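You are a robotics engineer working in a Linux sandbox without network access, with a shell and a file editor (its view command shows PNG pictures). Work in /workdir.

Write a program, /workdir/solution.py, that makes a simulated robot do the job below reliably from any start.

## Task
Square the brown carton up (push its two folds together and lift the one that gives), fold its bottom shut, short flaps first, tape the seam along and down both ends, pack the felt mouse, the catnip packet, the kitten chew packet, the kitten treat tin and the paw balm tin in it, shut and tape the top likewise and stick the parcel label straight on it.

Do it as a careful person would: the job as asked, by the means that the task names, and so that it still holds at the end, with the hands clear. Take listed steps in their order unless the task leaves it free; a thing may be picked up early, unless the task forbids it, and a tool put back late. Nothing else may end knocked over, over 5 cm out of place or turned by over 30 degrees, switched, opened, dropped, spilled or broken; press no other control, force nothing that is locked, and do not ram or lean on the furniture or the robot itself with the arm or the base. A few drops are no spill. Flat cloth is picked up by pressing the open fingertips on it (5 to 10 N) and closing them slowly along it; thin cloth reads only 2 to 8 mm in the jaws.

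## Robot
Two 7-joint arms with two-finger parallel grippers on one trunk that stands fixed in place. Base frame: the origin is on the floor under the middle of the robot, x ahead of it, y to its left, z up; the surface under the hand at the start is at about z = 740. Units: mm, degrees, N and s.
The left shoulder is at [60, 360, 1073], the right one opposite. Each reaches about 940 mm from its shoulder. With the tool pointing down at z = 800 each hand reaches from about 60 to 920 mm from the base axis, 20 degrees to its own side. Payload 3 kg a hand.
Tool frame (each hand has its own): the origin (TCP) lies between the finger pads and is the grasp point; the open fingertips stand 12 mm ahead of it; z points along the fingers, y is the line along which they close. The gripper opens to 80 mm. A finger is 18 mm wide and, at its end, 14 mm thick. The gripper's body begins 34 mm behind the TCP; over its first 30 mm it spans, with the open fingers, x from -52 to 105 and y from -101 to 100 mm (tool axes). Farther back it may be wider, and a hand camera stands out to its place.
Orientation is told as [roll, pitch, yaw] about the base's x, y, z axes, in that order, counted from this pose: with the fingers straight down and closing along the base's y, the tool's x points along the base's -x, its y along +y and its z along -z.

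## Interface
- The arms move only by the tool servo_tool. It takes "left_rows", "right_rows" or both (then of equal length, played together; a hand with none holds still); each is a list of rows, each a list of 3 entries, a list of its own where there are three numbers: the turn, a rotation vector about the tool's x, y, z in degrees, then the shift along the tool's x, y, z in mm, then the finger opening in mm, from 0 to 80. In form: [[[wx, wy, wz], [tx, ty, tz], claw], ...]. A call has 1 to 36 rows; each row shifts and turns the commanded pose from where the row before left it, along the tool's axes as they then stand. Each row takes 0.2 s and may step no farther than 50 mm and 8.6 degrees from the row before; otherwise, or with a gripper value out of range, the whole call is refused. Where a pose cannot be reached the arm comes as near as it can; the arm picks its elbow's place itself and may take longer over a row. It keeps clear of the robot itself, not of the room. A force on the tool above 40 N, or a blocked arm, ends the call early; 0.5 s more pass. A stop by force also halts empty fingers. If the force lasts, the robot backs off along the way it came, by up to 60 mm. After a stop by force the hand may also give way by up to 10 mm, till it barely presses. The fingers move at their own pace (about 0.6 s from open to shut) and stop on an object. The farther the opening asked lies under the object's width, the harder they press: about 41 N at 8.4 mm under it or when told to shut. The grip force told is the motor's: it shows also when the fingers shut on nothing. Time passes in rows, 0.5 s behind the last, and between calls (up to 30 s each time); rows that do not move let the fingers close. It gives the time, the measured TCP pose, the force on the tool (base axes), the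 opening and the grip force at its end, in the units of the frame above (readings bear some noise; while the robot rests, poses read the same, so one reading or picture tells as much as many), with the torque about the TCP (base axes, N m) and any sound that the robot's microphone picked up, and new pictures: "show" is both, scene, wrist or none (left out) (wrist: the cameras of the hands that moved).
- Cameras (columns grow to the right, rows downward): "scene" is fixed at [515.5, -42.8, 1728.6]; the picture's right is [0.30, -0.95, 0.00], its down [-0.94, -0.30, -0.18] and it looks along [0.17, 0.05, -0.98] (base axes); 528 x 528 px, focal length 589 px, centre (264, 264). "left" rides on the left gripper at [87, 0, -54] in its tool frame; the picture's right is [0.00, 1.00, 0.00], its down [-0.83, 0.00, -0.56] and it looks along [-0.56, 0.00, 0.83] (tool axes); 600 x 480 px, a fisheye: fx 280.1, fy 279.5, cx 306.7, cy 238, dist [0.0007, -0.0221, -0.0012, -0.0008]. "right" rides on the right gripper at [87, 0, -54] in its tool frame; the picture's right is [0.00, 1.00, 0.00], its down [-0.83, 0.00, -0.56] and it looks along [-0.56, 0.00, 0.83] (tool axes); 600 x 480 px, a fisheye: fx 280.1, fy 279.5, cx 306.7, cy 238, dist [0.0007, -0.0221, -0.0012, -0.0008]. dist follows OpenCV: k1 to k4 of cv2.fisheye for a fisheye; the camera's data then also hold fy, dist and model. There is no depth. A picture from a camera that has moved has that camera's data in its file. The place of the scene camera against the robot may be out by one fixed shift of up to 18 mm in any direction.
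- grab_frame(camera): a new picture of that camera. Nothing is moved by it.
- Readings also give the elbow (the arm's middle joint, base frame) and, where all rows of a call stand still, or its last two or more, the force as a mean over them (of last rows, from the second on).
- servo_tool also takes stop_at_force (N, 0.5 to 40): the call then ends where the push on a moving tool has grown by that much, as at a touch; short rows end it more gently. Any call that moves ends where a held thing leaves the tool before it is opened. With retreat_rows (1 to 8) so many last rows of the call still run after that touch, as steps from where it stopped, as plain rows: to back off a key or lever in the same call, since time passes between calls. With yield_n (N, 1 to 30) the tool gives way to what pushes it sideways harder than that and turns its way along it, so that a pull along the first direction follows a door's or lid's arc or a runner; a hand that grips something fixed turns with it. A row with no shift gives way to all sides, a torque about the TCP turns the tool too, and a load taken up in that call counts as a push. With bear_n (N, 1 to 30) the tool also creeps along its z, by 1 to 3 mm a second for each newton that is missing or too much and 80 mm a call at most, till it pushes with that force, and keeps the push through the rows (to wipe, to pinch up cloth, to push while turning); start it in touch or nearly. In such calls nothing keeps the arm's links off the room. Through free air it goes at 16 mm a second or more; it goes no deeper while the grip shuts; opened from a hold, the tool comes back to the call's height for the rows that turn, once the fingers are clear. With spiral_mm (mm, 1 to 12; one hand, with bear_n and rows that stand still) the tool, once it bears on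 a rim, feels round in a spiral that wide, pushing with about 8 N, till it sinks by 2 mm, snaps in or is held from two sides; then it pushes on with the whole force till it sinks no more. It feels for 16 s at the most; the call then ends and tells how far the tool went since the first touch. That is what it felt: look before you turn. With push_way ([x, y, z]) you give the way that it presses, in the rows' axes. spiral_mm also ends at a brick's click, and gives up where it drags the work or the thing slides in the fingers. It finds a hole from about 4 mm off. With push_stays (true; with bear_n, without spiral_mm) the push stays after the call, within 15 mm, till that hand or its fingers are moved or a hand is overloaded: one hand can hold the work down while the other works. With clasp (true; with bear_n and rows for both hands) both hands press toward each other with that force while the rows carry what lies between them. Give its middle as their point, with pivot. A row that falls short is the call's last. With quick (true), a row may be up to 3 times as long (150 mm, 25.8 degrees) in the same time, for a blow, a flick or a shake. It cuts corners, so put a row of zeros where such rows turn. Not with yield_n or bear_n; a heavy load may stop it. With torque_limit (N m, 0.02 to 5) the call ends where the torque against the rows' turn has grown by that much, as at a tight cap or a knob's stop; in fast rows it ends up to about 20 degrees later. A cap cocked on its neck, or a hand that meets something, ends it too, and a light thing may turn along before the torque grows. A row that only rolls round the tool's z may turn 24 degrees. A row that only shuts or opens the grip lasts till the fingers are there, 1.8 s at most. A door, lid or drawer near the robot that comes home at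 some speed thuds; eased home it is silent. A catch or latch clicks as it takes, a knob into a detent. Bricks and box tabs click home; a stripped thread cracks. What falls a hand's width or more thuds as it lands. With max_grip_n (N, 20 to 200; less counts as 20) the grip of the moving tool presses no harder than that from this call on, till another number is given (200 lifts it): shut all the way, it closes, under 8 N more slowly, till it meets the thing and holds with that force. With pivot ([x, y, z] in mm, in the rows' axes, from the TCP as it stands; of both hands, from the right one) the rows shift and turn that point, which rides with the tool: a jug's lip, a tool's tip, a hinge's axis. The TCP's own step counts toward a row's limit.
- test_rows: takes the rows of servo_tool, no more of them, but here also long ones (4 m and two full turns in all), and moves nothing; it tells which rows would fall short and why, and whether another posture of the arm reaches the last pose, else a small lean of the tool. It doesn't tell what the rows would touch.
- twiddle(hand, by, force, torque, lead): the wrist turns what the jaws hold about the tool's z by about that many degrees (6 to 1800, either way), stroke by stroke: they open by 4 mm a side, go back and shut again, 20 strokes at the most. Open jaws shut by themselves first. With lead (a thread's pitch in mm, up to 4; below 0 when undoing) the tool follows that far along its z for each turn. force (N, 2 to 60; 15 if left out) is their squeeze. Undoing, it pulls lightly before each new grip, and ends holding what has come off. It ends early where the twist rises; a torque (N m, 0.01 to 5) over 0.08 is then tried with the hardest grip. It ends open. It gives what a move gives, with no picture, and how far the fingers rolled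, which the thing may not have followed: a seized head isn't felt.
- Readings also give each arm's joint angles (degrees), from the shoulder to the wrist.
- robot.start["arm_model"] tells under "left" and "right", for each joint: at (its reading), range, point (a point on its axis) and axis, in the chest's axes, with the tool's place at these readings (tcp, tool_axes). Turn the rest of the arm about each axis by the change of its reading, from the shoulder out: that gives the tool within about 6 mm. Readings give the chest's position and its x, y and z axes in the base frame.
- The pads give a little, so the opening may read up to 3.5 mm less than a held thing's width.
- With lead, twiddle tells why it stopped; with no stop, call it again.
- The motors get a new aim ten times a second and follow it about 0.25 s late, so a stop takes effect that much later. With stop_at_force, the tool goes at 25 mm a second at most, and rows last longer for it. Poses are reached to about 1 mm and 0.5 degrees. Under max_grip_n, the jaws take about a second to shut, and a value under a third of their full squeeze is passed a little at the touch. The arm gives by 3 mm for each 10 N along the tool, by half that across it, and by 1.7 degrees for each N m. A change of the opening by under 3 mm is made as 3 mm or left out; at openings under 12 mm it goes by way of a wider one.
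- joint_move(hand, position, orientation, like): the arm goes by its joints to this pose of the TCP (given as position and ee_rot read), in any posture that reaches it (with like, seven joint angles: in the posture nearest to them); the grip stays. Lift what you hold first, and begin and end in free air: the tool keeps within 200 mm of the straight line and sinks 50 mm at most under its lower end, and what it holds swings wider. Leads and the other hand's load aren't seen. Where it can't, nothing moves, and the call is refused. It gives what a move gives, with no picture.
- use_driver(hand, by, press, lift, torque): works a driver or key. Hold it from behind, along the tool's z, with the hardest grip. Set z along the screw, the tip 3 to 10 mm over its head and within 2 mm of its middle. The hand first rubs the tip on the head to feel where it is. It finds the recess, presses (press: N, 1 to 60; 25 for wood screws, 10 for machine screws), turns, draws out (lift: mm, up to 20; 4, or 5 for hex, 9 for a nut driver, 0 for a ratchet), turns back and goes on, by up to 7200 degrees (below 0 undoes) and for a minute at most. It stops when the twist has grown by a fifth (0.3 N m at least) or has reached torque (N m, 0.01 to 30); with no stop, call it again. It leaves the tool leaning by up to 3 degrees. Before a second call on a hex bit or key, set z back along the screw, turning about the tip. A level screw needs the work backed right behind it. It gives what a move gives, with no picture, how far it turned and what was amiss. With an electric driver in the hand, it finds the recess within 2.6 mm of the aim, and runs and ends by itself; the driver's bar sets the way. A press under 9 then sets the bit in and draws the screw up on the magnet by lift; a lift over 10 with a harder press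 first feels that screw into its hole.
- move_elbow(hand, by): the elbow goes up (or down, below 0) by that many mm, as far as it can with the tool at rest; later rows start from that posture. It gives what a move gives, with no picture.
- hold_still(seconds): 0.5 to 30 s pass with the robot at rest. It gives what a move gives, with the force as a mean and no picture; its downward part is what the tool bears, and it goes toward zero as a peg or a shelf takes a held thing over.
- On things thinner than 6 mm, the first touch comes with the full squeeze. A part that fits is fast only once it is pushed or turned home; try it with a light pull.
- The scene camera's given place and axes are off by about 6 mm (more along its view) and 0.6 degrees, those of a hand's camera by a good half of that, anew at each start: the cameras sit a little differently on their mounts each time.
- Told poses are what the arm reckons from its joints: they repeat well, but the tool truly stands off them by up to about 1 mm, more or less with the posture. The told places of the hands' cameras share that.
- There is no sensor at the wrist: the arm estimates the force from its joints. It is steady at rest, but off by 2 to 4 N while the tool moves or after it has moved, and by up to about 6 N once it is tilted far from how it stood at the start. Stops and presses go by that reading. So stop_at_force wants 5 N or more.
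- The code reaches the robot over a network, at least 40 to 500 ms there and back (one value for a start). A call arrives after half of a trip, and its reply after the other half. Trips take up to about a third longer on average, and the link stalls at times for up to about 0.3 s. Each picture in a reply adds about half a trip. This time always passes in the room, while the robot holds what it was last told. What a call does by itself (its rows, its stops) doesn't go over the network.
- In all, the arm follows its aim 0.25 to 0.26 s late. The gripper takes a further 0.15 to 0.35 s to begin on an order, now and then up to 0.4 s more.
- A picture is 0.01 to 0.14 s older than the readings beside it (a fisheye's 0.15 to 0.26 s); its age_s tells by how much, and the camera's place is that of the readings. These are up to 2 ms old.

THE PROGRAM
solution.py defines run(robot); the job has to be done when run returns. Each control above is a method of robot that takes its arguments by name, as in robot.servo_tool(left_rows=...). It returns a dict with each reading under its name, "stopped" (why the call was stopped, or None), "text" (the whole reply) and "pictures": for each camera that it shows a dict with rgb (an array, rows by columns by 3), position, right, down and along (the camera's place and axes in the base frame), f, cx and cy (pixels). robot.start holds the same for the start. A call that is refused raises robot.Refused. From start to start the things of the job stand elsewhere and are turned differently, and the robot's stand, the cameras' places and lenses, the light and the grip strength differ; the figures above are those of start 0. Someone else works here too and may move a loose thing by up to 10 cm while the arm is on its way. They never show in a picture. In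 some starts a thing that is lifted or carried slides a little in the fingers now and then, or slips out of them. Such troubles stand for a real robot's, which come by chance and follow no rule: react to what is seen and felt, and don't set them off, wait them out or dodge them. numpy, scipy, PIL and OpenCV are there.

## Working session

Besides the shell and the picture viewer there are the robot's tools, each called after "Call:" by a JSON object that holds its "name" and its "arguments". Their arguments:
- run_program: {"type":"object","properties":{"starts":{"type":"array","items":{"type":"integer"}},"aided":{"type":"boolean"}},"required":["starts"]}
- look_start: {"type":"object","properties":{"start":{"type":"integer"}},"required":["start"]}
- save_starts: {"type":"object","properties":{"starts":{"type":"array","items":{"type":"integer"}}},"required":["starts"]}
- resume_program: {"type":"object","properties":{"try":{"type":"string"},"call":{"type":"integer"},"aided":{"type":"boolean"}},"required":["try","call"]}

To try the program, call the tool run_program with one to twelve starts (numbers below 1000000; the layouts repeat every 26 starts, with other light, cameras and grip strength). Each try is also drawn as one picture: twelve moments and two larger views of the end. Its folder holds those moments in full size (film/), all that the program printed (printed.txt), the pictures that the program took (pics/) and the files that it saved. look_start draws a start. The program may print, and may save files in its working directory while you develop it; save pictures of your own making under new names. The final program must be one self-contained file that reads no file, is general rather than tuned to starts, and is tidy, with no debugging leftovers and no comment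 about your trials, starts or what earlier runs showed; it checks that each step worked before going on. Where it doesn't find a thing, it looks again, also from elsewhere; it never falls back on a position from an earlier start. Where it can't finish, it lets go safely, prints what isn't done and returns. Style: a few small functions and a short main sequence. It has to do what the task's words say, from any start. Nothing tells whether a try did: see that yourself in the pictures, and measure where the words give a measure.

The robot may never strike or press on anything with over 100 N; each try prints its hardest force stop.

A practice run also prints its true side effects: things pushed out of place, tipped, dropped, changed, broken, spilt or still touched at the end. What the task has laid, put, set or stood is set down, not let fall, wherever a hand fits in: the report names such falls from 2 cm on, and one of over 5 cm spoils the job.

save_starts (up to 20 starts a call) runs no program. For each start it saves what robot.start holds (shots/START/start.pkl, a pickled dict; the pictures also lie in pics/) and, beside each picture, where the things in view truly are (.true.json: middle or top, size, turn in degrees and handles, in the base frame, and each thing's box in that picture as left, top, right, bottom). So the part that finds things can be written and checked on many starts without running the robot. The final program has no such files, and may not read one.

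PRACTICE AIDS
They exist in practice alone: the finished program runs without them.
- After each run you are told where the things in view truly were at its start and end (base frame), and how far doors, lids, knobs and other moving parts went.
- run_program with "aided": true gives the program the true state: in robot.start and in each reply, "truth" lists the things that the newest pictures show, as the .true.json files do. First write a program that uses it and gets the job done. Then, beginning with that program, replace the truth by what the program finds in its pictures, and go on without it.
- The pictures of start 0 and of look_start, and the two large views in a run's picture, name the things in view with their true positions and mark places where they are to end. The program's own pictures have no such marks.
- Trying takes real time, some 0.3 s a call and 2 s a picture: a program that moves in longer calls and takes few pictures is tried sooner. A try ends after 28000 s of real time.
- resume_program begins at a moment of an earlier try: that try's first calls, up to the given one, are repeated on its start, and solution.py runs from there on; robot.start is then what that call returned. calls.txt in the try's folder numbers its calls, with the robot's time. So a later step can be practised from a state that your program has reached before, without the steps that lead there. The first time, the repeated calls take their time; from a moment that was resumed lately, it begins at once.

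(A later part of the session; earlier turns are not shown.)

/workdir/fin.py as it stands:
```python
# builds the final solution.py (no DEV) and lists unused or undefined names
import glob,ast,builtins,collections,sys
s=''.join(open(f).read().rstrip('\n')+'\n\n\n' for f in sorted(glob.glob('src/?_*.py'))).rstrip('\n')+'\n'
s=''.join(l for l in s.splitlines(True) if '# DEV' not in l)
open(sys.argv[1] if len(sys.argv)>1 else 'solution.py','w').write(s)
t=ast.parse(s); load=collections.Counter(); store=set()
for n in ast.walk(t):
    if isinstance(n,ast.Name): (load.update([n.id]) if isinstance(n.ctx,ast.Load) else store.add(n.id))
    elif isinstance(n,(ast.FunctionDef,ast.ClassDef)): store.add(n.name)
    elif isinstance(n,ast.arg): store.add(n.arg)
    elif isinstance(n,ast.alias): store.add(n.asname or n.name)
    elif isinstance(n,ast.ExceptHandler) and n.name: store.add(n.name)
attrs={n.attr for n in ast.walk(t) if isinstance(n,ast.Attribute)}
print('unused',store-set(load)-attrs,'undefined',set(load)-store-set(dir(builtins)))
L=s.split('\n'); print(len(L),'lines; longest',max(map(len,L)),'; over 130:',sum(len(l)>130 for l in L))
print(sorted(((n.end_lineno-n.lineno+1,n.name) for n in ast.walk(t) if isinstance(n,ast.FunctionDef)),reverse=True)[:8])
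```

```bash
cd /workdir && cat src/e_pack.py; for d in runs/113*; do echo $d; grep -h "tight\|NOTE\|FAILED\|low elbow" $d/log.txt | cut -c1-150 | head -8; done
```

```text
# The goods. A thing's frame lies in the middle of its top, x along its length.
Good = namedtuple('Good', 'name shape colour length width height grip_along grip_depth squeeze row pitch lean push_to top', defaults=[None])
PINK, GREEN, ORANGE = ((0.14, 0.28), (0.6, 0.62)), ((-2, -0.5), (-0.34, 0.2)), ((0.18, -1), (0.6, -0.1))
PURPLE, YELLOW = ((-0.1, 0.6), (0.35, 2)), ((-0.3, -2), (0.1, -0.38))
GOODS = (Good('felt mouse', 'soft', PINK, 68, 28, 25, 0, 8, 28, -1, 0, 0, 58),
         Good('catnip packet', 'block', GREEN, 84, 44, 32, 8, 5, 4, -1, 0, 26, -58),
         Good('kitten chew packet', 'block', ORANGE, 74, 50, 34, 7, 6, 4, -1, 8, 0, 0),
         Good('kitten treat tin', 'round', PURPLE, 50, 50, 42, 3, 11, 5, 1, 12, 25, -52),
         Good('paw balm tin', 'round', YELLOW, 42, 42, 28, 3, 7, 5, 1, 12, 0, 0))
BOARD, FLOOR = 750.0, -84.5
PACKING_PLACE, RIGHT_ASIDE = PLACE @ shift(z=RIM_UPRIGHT), hand((640, -480, 1080), -Z, -Y)
LOOKOUTS = [hand(place, -Z, camera) for place, camera in (
    ((760, 250, 990), -X), ((620, 130, 990), Y), ((820, 300, 990), X), ((560, 330, 1020), X), ((720, 440, 990), Y),
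    ((700, 380, 990), -Y), ((740, 0, 1020), -X), ((760, 0, 1020), X))]


def goods_board(label):
    return label @ shift(117, -42, -90), (170, 110, 15)


def good_block(good):
    return good.top @ shift(z=-good.height / 2), np.array([good.length, good.width, good.height]) / 2


def good_model(good, z, eye, x, y, yaw):
    middle, half = good_block(good._replace(top=level(x, y, z, yaw)))
    if good.shape == 'block':
        return solid((middle, half))
    radius, end, lying = half[0] + 0.5, half.min(), good.width < good.length
    middle = middle @ turn(X, 90 * lying)
    middle = middle @ turn(Z, np.angle(apply(inverse(middle), eye) @ (1, 1j, 0), deg=True))
    lid = (end - 8, radius) if lying else (end, radius - 2)
    rings = [ring(middle @ shift(z=z), size, 30) for z, size in ((end, radius + 0.5), lid, (-end, radius))]
    sides = apply(middle, grid((0,), (-radius, radius), (-end, end))).reshape(2, 2, 3)
    return np.vstack(rings + [sides]), [(middle, (radius * cos(a) - 1, radius * sin(a) - 1, end)) for a in (15, 45, 75)]


def fit_good(view, good, guess, base):
    """The thing near a guess, how well its edges fit there and how much of it shows its colour."""
    offsets = (grid((-15, 0, 15), (-15, 0, 15), (0, 90)) if good.shape == 'block'
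               else grid((0,), (0,), range(0, 360, 15)) if good.width < good.height else grid((-8, 8), (-8, 8), (0,)))
    model = partial(good_model, good, base + good.height, view.place)
    (x, y, yaw), quality = best_fit([view], model, around(guess, offsets), (6, 6, 7))
    good = good._replace(top=level(x, y, base + good.height, yaw))
    middle, half = good_block(good)
    return good, quality, view.shows(good.colour, apply(middle, half * grid(*[np.linspace(-0.7, 0.7, 5)] * 3))).mean()


def spot_good(view, good, label):
    """The thing as it stands, or lies on its side, on its board or on the table. The mouse is told by its colour alone.

    As glare may hide a colour, a thing that was seen before is also sought where it was then."""
    patches = [(patch, base) for base in (BOARD, TABLE) for patch in view.patches(good.colour, base + 0.6 * good.height)[:6]
               if patch[0] > 465 and -300 < patch[1] < 510 and patch[3] < 130 and np.linalg.norm(patch[:2] - view.place[:2]) < 360
               and (gap([(*patch[:2], TABLE)], [goods_board(label)]) < 0) == (base == BOARD)]
    if good.shape == 'soft':
        return next((good._replace(top=level(*patch[:2], base + good.height, patch[2]))
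                     for patch, base in patches if 55 < patch[3] < 85 and 20 < patch[4] < 40), None)
    if good.top is not None:
        patches.append((spot(good.top), good.top[2, 3] - good.height))
    best, least = None, 0.12
    for way in (good, good._replace(width=good.height, height=good.width)):
        for patch, base in patches:
            seen, quality, share = fit_good(view, way, patch[:3], base)
            quality *= (1 if share > 0.33 else 0.7 * (good.top is not None)) * (0.85 if way.width < way.height else 1)
            FITS.append((int(way.width < way.height), *np.round(spot(seen.top)).astype(int).tolist(), round(float(quality), 2), round(float(share), 1)))  # DEV
            if quality > least:
                best, least = seen, quality
    QUALITY[0] = least  # DEV
    return best


def things_about(arms, goods, label):
    """The blocks of the label's feeder and of those goods that the left hand sees."""
    view = look(arms, 'left')
    seen = [spot_good(view, good, label) for good in goods]
    return [good_block(good) for good in seen if good] + [(label, (60, 42, 8)), feeder_model(*spot(label))[1][1]]


def carton_blocks(box):
    return [(box, (114, 89, 93)), (box @ shift(y=HALF_W) @ turn(X, OPEN[3]) @ shift(z=45), (112, 10, 45))]


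@cache
def swept(opening):
    """The outline of the hand on its way to the tool's origin."""
    return np.vstack([hand_outline(shift(z=-back), opening) for back in (0, 18, 45, 85, 130)])


def strain(pose):
    """How awkward a pose is for the left arm."""
    twist = abs((heading(pose) + 50) % 360 - 180)
    folded = max(0, 340 - np.linalg.norm(apply(pose, -337 * Z) - SHOULDER['left']))
    return twist / 20 + 5 * max(0, twist - 150) + 10 * max(overreach('left', pose @ shift(z=-back)) for back in (0, 45)) + folded


def grip_pose(good, yaw, askew, roll=0, pitch=0):
    middle = good.top @ turn(Z, yaw) @ shift(good.grip_along, 0, -good.grip_depth)
    return middle @ turn(Z, askew) @ turn(X, roll) @ turn(Y, pitch) @ hand((0, 0, 0), -Z, X)


def choose_grip(good, blocks):
    """The grip that is in reach, keeps the hand clear on its way and is least askew: its pose, its opening and how clear it keeps."""
    def cost(angles):
        grip = grip_pose(good, *angles)
        outline = apply(grip, swept(opening(angles[1])))
        return (10 * max(0, 7 - gap(outline, blocks)) + np.linalg.norm(angles[1:] - (0, 0, good.pitch))
                + 200 * (outline[:, 2].min() < good.top[2, 3] - good.height) + strain(grip))

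    def opening(askew):
        return min(80, good.width + 22 + abs(askew) / 2 * (good.shape != 'soft'))

    if good.length == good.width:
        choices = grid(range(0, 360, 15), (0,), (-14, -7, 0, 7, 14), range(-42, 43, 6))
    else:
        choices = grid((0, 180), range(-30, 31, 10), range(-25, 26, 5), (-40, -30, -20, -10, 0, 12, 20, 28, 40))
        blocks = blocks + [good_block(good)] * (good.shape != 'soft')
    best = min(choices, key=cost)
    grip, wide = within_reach('left', grip_pose(good, *best), 7), opening(best[1])
    print('   choice', best, round(gap(apply(grip, swept(wide)), blocks)), good.top[:3, 3], good.height)  # DEV
    return grip, wide, gap(apply(grip, swept(wide)), blocks)


def push_clear(arms, good, blocks):
    """Push a thing that the hand cannot get round to where it can, with shut fingers from behind. Tells if there was a way."""
    def on_way(points, way):
        return np.vstack([points + part * way for part in (0, 0.25, 0.5, 0.75, 1)])

    def cost(way):
        return (np.linalg.norm(way) / 10 + 5 * max(0, 7 - max(gap(outline + way, blocks) for outline in grips))
                + max(0, 5 - gap(on_way(rim, way), blocks)) + 2 * max(0, abs(good.top[0, 3] + way[0] - 690) - 140))

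    grips = [apply(grip_pose(good, yaw, askew), swept(good.width + 22)) for yaw in (0, 180) for askew in (-20, 0, 20)]
    rim = apply(good.top, grid(np.linspace(-0.5, 0.5, 5), (-0.4, 0, 0.4), (1,)) * (good.length, good.width, 7 - good.height))
    plans = []
    for side, slant in grid(range(0, 360, 90), (-24, -12, 0, 12, 24)):
        track = good.top @ turn(Z, side + slant)
        price, far = min((cost(far * track[:3, 0]) + abs(slant) / 5, far) for far in range(24, 133, 12))
        behind, push = np.hypot(good.length * cos(side + slant), good.width * sin(side + slant)) / 2 + 26, (far + 12) * track[:3, 0]
        for yaw, askew, lean in grid(range(0, 360, 90), (-12, 0, 12), range(-32, 33, 8)) if price < 50 else ():
            start = track @ shift(-behind, 0, 10 - good.height) @ turn(Z, yaw + askew) @ turn(Y, lean) @ hand((0, 0, 0), -Z, X, TIP)
            room = gap(np.vstack([on_way(hand_outline(start, 0), way) for way in (push, 120 * Z)]), blocks)
            if room > 0:
                plans.append((price + 8 * max(0, 7 - room) + strain(start) / 4 + abs(askew) / 4 + abs(lean) / 12, start, push))
    if not plans:
        return False
    _, start, push = min(plans, key=lambda plan: plan[0])
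    print('   push', _, push, heading(start), start[:3, 2], gap(np.vstack([on_way(hand_outline(start, 0), way) for way in (push, 120 * Z)]), blocks))  # DEV
    arms.nudge(left=max(0, 990 - arms.aim['left'][2, 3]) * Z)
    arms.travel('left', shift(z=220) @ start, 0)
    arms.go(20, left=shift(z=70) @ start)
    arms.move(6, feel=7, left=start)
    show(arms, 'behind %s' % start[:3, 3], ('left',), q=True)  # DEV
    arms.move(5, feel=8, left=frame(push) @ arms.aim['left'])
    show(arms, 'pushed', ('left',), q=True)  # DEV
    arms.go(20, left=[frame(z * Z - 4 * unit(push)) @ arms.aim['left'] for z in (0, 220)])
    return True


def place_away_from(good, blocks):
    """A place for the carton that leaves room round a thing."""
    def cost(way):
        room = gap([good.top[:3, 3] - way], carton_blocks(PACKING_PLACE)[:1])
        return np.linalg.norm(way) / 5 - min(room, 110) + 5 * max(0, 12 - gap(foot + way, blocks))

    foot = apply(PACKING_PLACE, grid(np.linspace(-114, 114, 7), (-89, 0, 89), (FLOOR,)))
    return frame(min(grid(range(0, 101, 10), range(-100, 61, 10), (0,)), key=cost)) @ PACKING_PLACE


def drag_carton(arms, work, goal):
    """The right hand slides the open carton by its right flap. Tells if there was need to."""
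    def at_flap(box, z):
        return box @ hand((3, -HALF_W, z))

    if is_at(work.carton.frame, goal, 30):
        return False
    arms.nudge(25, left=max(0, 220 - arms.aim['left'][1, 3]) * Y)
    arms.travel('right', at_flap(work.carton.frame, 160), 40)
    box = see_box(arms, work.carton.frame, OPEN, ('right',)).frame
    arms.go(right=at_flap(box, 115))
    if arms.move(10, feel=8, right=at_flap(box, 60)) or not 1 < arms.jaws('right', 0, grip=200) < 7:
        raise Trouble('the flap is not in the fingers')
    arms.move(6, angle=2, right=[at_flap(box, 62), at_flap(goal, 62), at_flap(goal, 60)])
    show(arms, 'dragged', q=True)  # DEV
    arms.jaws('right', 40)
    arms.go(right=at_flap(goal, 160))
    work.carton = see_box(arms, goal, OPEN, ('right',))._replace(skew=None)
    arms.travel('right', RIGHT_ASIDE)
    return True


def search(arms, good, label):
    for place in LOOKOUTS:
        arms.travel('left', place, 80)
        seen = spot_good(look(arms, 'left'), good, label)
        report(arms, good.name, seen and seen.top)  # DEV
        if seen:
            return seen
    raise Trouble('the %s cannot be found' % good.name)


def low_way(good, grip, box, blocks):
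    """A clear way over the carton that only rises beside it, as a hard thing that falls from high up tumbles far."""
    def beside(height):
        return along(box, y=195 - 30 * good.row) @ inside(box, good, height)

    middle, half = good_block(good)
    outline = np.vstack([hand_outline(frame(), good.width), apply(inverse(grip) @ middle, grid((-1, 0, 1), (-1, 1), (-1,)) * half)])
    for back in (60, 85, 110, 130) if good.shape != 'soft' else ():
        start = grip @ shift(z=-back)
        way = [start, *way_round('left', start, beside((start - box)[2, 3])), beside(130), inside(box, good, 150)]
        poses = [between(a, b, part) for a, b in zip(way, way[1:]) for part in np.linspace(0, 1, 16)]
        if all(gap(apply(pose, outline), blocks) > 10 and not overreach('left', pose) for pose in poses):
            print('   low way', back)  # DEV
            return way
    return []


def pick(arms, work, good, others):
    """Take the thing up, and tell how it lay."""
    def blocks():
        return others + carton_blocks(work.carton.frame)

    def see(seen):
        return find(arms, good.name, lambda views: spot_good(views[0], seen, work.label), ('left',))

    def hover(seen):
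        grip, opening, room = choose_grip(seen, blocks())
        above = within_reach('left', grip @ shift(z=-130))
        high = shift(min(0, 790 - above[0, 3]), 0, 985 - above[2, 3]) @ above
        if np.linalg.norm(swing(inverse(above) @ arms.aim['left'])) + np.linalg.norm((above - arms.aim['left'])[:3, 3]) > 40:
            arms.nudge(left=max(0, 970 - arms.aim['left'][2, 3]) * Z + min(0, 790 - arms.aim['left'][0, 3]) * X)
            arms.travel('left', high, opening)
        arms.go(left=(above if room > 2.5 else high, opening))
        return grip, room > 2.5, [above, high]

    for tries_left in (3, 2, 1, 0):
        seen = home_in(search(arms, good, work.label), hover, see, lambda seen: seen.top)
        grip, clear, way_up = hover(seen)
        if clear or not (tries_left and (drag_carton(arms, work, place_away_from(seen, others)) or push_clear(arms, seen, blocks()))):
            break
    if clear:
        arms.go(left=grip @ shift(z=-45))
    if arms.move(12, feel=10, left=[grip] if clear else [way_up[0], grip]):
        raise Trouble('the hand met something on its way to the ' + good.name)
    for width in (seen.width, seen.height):
        if not arms.holds('left') or arms.claw['left'] > seen.width:
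            arms.jaws('left', max(0, width - good.squeeze), grip=20)
    print('   grip', arms.width('left'), arms.last['left_grip_force'])  # DEV
    if not arms.holds('left') or arms.width('left') > max(seen.width, seen.height) + 6:
        raise Trouble('the %s is not well in the fingers' % good.name)
    arms.move(10, left=grip @ shift(z=-40))
    arms.move(25, left=low_way(seen, grip, work.carton.frame, blocks()) or way_up)
    return seen


def inside(box, good, height, lean=0.0, x=0.0):
    """The hand in a thing's row. It only fits into the carton lengthwise and in the middle, with its camera over the other row."""
    aside = np.interp(height, (12, 27, 36), (0, 4, 10))
    tilt = turn(Y, lean) @ shift(z=-67) @ turn(X, good.row * good.pitch)
    return box @ shift(x, good.row * (22.5 + 0.85 * good.pitch) + aside, height + 67 * cos(lean)) @ tilt @ hand((0, 0, 0), -Z, -good.row * Y)


def put_in(arms, good, box):
    """Lower the thing till it stands, and let go. If it touches too soon, it is tried once more after a new look."""
    rest = FLOOR + max(26 if good.row < 0 else 31, (good.height - good.grip_depth) * cos(good.lean) + good.width / 2 * sin(good.lean))
    x = 0 if good.lean else 4
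    arms.travel('left', inside(box, good, 150), step=25)
    for highest in (rest + 12, -10):
        box = unless_moved(box, see_box(arms, box, OPEN, ('left',)).frame)
        way = [inside(box, good, height) for height in (130, 60, 36, 27, 12, 0)]
        arms.go(left=way[0])
        if not arms.move(12, feel=8, left=way[1:] + [inside(box, good, max(-20, rest + 22), good.lean), inside(box, good, rest + 12, good.lean, x)]):
            arms.move(2, feel=5, left=inside(box, good, rest, good.lean, x))
        show(arms, 'rest %.1f' % (rest + box[2, 3]), ('left',), q=True)  # DEV
        if not arms.holds('left'):
            raise Trouble('the %s has slipped' % good.name)
        if (arms.pose('left') - box)[2, 3] < highest:
            arms.jaws('left', max(good.width, arms.width('left')) + 8)
            arms.move(20, left=inside(box, good, max(-20, rest + 26), good.lean))
            return box
        arms.move(15, left=[pose for pose in way[::-1] if pose[2, 3] > arms.aim['left'][2, 3]] + [inside(box, good, 150)])
        box = see_box(arms, box, OPEN, ('left',)).frame
    raise Trouble('the %s does not go into the carton' % good.name)


def make_room(arms, good, box):
    """Put the shut fingers down beside the thing, and push it to its end of the carton by opening them."""
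    opening, (lean, first, last) = 2 * (abs(good.push_to) - 18), (26, 0, 4) if good.push_to > 0 else (0, 4, -4)
    arms.move(left=[(inside(box, good, -15, lean, first), 0)] * 2)
    if not arms.move(8, feel=8, left=inside(box, good, FLOOR + 29, lean, first)):
        arms.move(left=[(inside(box, good, FLOOR + 29, lean * (1 - part), first + (last - first) * part), part * opening) for part in np.linspace(0.1, 1, 10)])
        show(arms, 'swept', ('left',), q=True)  # DEV
        arms.move(left=(inside(box, good, FLOOR + 29), opening - 20))


def lies_in(arms, work, good):
    """Look into the carton from above the thing's own row, then from above the other, and tell whether the thing is there."""
    for row in (good.row, -good.row):
        arms.travel('left', inside(work.carton.frame, good._replace(row=row), 150), 80)
        work.carton = see_box(arms, work.carton.frame, OPEN, ('left',))._replace(skew=None)
        packed(arms, work.carton.frame)  # DEV
        points = apply(work.carton.frame, grid(range(-110, 111, 2), range(-85, 86, 2), (FLOOR + good.height,)))
        area = 4 * look(arms, 'left').shows(good.colour, points, points).sum()
        print('   in box', good.name, area)  # DEV
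        if area > 180:
            return True
    return False


def pack(good, arms, work):
    arms.go(right=RIGHT_ASIDE)
    if good.name in work.touched and lies_in(arms, work, good):
        return
    work.touched.add(good.name)
    arms.travel('left', LOOKOUTS[0], 80)
    others = things_about(arms, [other for other in GOODS if other.name not in work.touched], work.label)
    beside_table = (shift(0, 420, -35) @ work.label, (500, 200, 100))
    good = pick(arms, work, good, others + [goods_board(shift(z=-2) @ work.label), gun_board(work.gun), beside_table])
    drag_carton(arms, work, PACKING_PLACE)
    box = put_in(arms, good, work.carton.frame)
    if good.push_to:
        make_room(arms, good, box)
    arms.move(20, left=[inside(box, good, height) for height in (-15, 0, 12, 27, 36, 60)])
    arms.move(left=inside(box, good, 150))
    if not lies_in(arms, work, good):
        raise Trouble('the %s is not in the carton' % good.name)


runs/113_start100
   #148 tight right [ -5 -49  19 168 109  64  37] tape_seam
   #148 NOTE heard: snap
   #312 tight left [ 52  34 -13  84  -4  67 113] travel
   #319 tight left [ 52  48 -13  85  -2  52 115] make_room
   #445 tight right [-12 -38  28 172 118  70  22] tape_seam
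   #445 NOTE heard: snap
runs/113_start101
   #29 NOTE stopped in row 6 (left hand): the force on the tool passed its limit at 40 N (the readings are from after the stop); the commanded pose is
FAILED #29 t=73 stopped in row 6 (left hand): the force on the tool passed its limit at 40 N (the readings | move:171 < bend_creases:658 < square_up:6
FAILED #46 t=155 the lying carton cannot be found | find:453 < see_tube:546 < square_up:667
FAILED #63 t=263 the lying carton cannot be found | find:453 < see_tube:546 < square_up:667
FAILED #80 t=370 the lying carton cannot be found | find:453 < see_tube:546 < square_up:667
FAILED #97 t=479 the lying carton cannot be found | find:453 < see_tube:546 < square_up:667
FAILED #114 t=587 the lying carton cannot be found | find:453 < see_tube:546 < square_up:667
FAILED #131 t=695 the lying carton cannot be found | find:453 < see_tube:546 < square_up:667
runs/113_start102
   #95 tight right [-13  61  20  59  70  72 111] roll_on_wall
   #121 tight right [ -7 -36  50 166 149  60 -10] tape_seam
   #136 tight right [ -7 -48  18 168 106  67  37] tape_seam
   #136 NOTE heard: snap
   #294 tight left [ 48  34  -9  83  -6  68 114] travel
   #301 tight left [ 52  49 -14  84   0  53 114] make_room
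   #328 tight left [ 57  37 -20  82   1  66 111] put_in
   #428 tight right [-11 -37  25 172 116  69  21] tape_seam
runs/113_start103
   #129 tight right [ -7 -36  48 166 147  60 -10] tape_seam
   #143 tight right [ -8 -48  18 168 105  68  37] tape_seam
   #143 NOTE heard: snap
FAILED #237 t=490 the hand met something on its way to the catnip packet | pick:1363 < pack:1437
   #329 tight left [ 48  33  -8  84  -7  68 114] travel
   #336 tight left [ 52  49 -14  85  -1  52 114] make_room
   #359 tight left [ 52  34 -14  83  -4  68 112] travel
   #463 tight right [-11 -38  26 172 118  69  21] tape_seam
runs/113_start94
   #159 tight right [ -5 -48  18 168 108  64  37] tape_seam
   #159 NOTE heard: snap
   #323 tight left [ 53  33 -15  85  -3  68 114] travel
   #328 tight left [ 54  34 -16  84  -2  68 113] put_in
   #335 tight left [ 53  49 -14  85   0  52 114] make_room
   #341 tight left [ 58  35 -22  84   1  68 111] travel
   #363 tight left [ 57  53 -19  82   6  52 111] put_in
   #462 tight right [-13 -38  27 172 116  71  22] tape_seam
runs/113_start95
   #143 tight right [ -6 -49  20 168 110  64  37] tape_seam
   #143 NOTE heard: snap
   #310 tight left [ 50  34 -12  84  -5  68 112] travel
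   #317 tight left [ 52  48 -13  84  -2  52 115] make_room
   #442 tight right [-14 -38  28 172 117  71  22] tape_seam
   #442 NOTE heard: snap
   #467 NOTE stopped in row 4 (left hand): the held thing left the tool; the commanded pose is now the measured one
runs/113_start96
   #142 tight right [ -6 -50  20 168 109  64  38] tape_seam
   #142 NOTE heard: snap
   #300 tight left [ 47  34  -8  84  -8  68 115] travel
   #307 tight left [ 52  49 -14  84   0  53 115] make_room
   #334 tight left [ 57  36 -20  84   0  66 111] put_in
   #431 tight right [-14 -38  28 172 117  72  22] tape_seam
   #431 NOTE heard: snap
   #451 tight left [ -26   12   31  147 -157   19   67] take_label
runs/113_start97
   #141 tight right [ -5 -49  19 168 109  64  37] tape_seam
   #141 NOTE heard: snap
   #302 NOTE stopped in row 10 (left hand): the held thing left the tool; the commanded pose is now the measured one
FAILED #302 t=650 stopped in row 10 (left hand): the held thing left the tool; the commanded pose is now the | move:171 < go:176 < travel:181 < put_in
   #313 tight left [ 40  34   2  82 -13  69 118] travel
   #334 tight left [ 38  34   5  82 -15  70 118] travel
   #341 tight left [ 48  49  -8  83  -6  53 117] make_room
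   #366 tight left [ 50  35 -12  82  -5  68 112] travel
runs/113_start98
   #157 tight right [ -6 -49  19 168 107  65  38] tape_seam
   #157 NOTE heard: snap
   #317 tight left [ 48  33  -9  85  -7  67 114] travel
   #324 tight left [ 53  48 -14  85  -1  53 115] make_room
   #347 tight left [ 55  35 -18  83  -2  68 111] travel
   #451 tight right [-12 -38  27 172 118  70  21] tape_seam
   #451 NOTE heard: snap
runs/113_start99
   #135 tight right [ -5 -48  18 168 107  65  37] tape_seam
   #135 NOTE heard: snap
   #295 tight left [ 48  33  -8  84  -7  68 114] travel
   #302 tight left [ 52  48 -13  85  -2  52 115] make_room
   #330 tight left [ 55  52 -16  84   2  50 113] put_in
   #426 tight right [-12 -38  27 172 118  69  22] tape_seam
   #426 NOTE heard: snap
```

```bash
cd /workdir && cp -r src old/src_115 && cat ed.py && python3 fin.py /tmp/before.py && awk 'length>120' /tmp/before.py | wc -l; awk 'length>125' /tmp/before.py | wc -l; python3 -c "import black" ; python3 -c "import yapf"; python3 -c "import autopep8"; python3 -c "import pyflakes"; python3 --version
```

```text
def sub(f,a,b):
    f='src/'+f+'.py'; s=open(f).read(); assert s.count(a)==1,(f,a,s.count(a)); open(f,'w').write(s.replace(a,b))
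def cut(f,a,b,new):
    f='src/'+f+'.py'; s=open(f).read(); i=s.index(a); j=s.index(b,i+1) if b else len(s); open(f,'w').write(s[:i]+new+s[j:])
unused {'_', '__init__'} undefined set()
1508 lines; longest 159 ; over 130: 29
[(59, 'tape_seam'), (35, 'pick'), (31, 'push_clear'), (28, 'move'), (25, 'edge_profiles'), (23, 'shut_long_flaps'), (22, 'lay_on_end_wall'), (22, 'bend_creases')]
62
41
Python 3.13.15Traceback (most recent call last):
  File "<string>", line 1, in <module>
    import black
ModuleNotFoundError: No module named 'black'
Traceback (most recent call last):
  File "<string>", line 1, in <module>
    import yapf
ModuleNotFoundError: No module named 'yapf'
Traceback (most recent call last):
  File "<string>", line 1, in <module>
    import autopep8
ModuleNotFoundError: No module named 'autopep8'
Traceback (most recent call last):
  File "<string>", line 1, in <module>
    import pyflakes
ModuleNotFoundError: No module named 'pyflakes'
```

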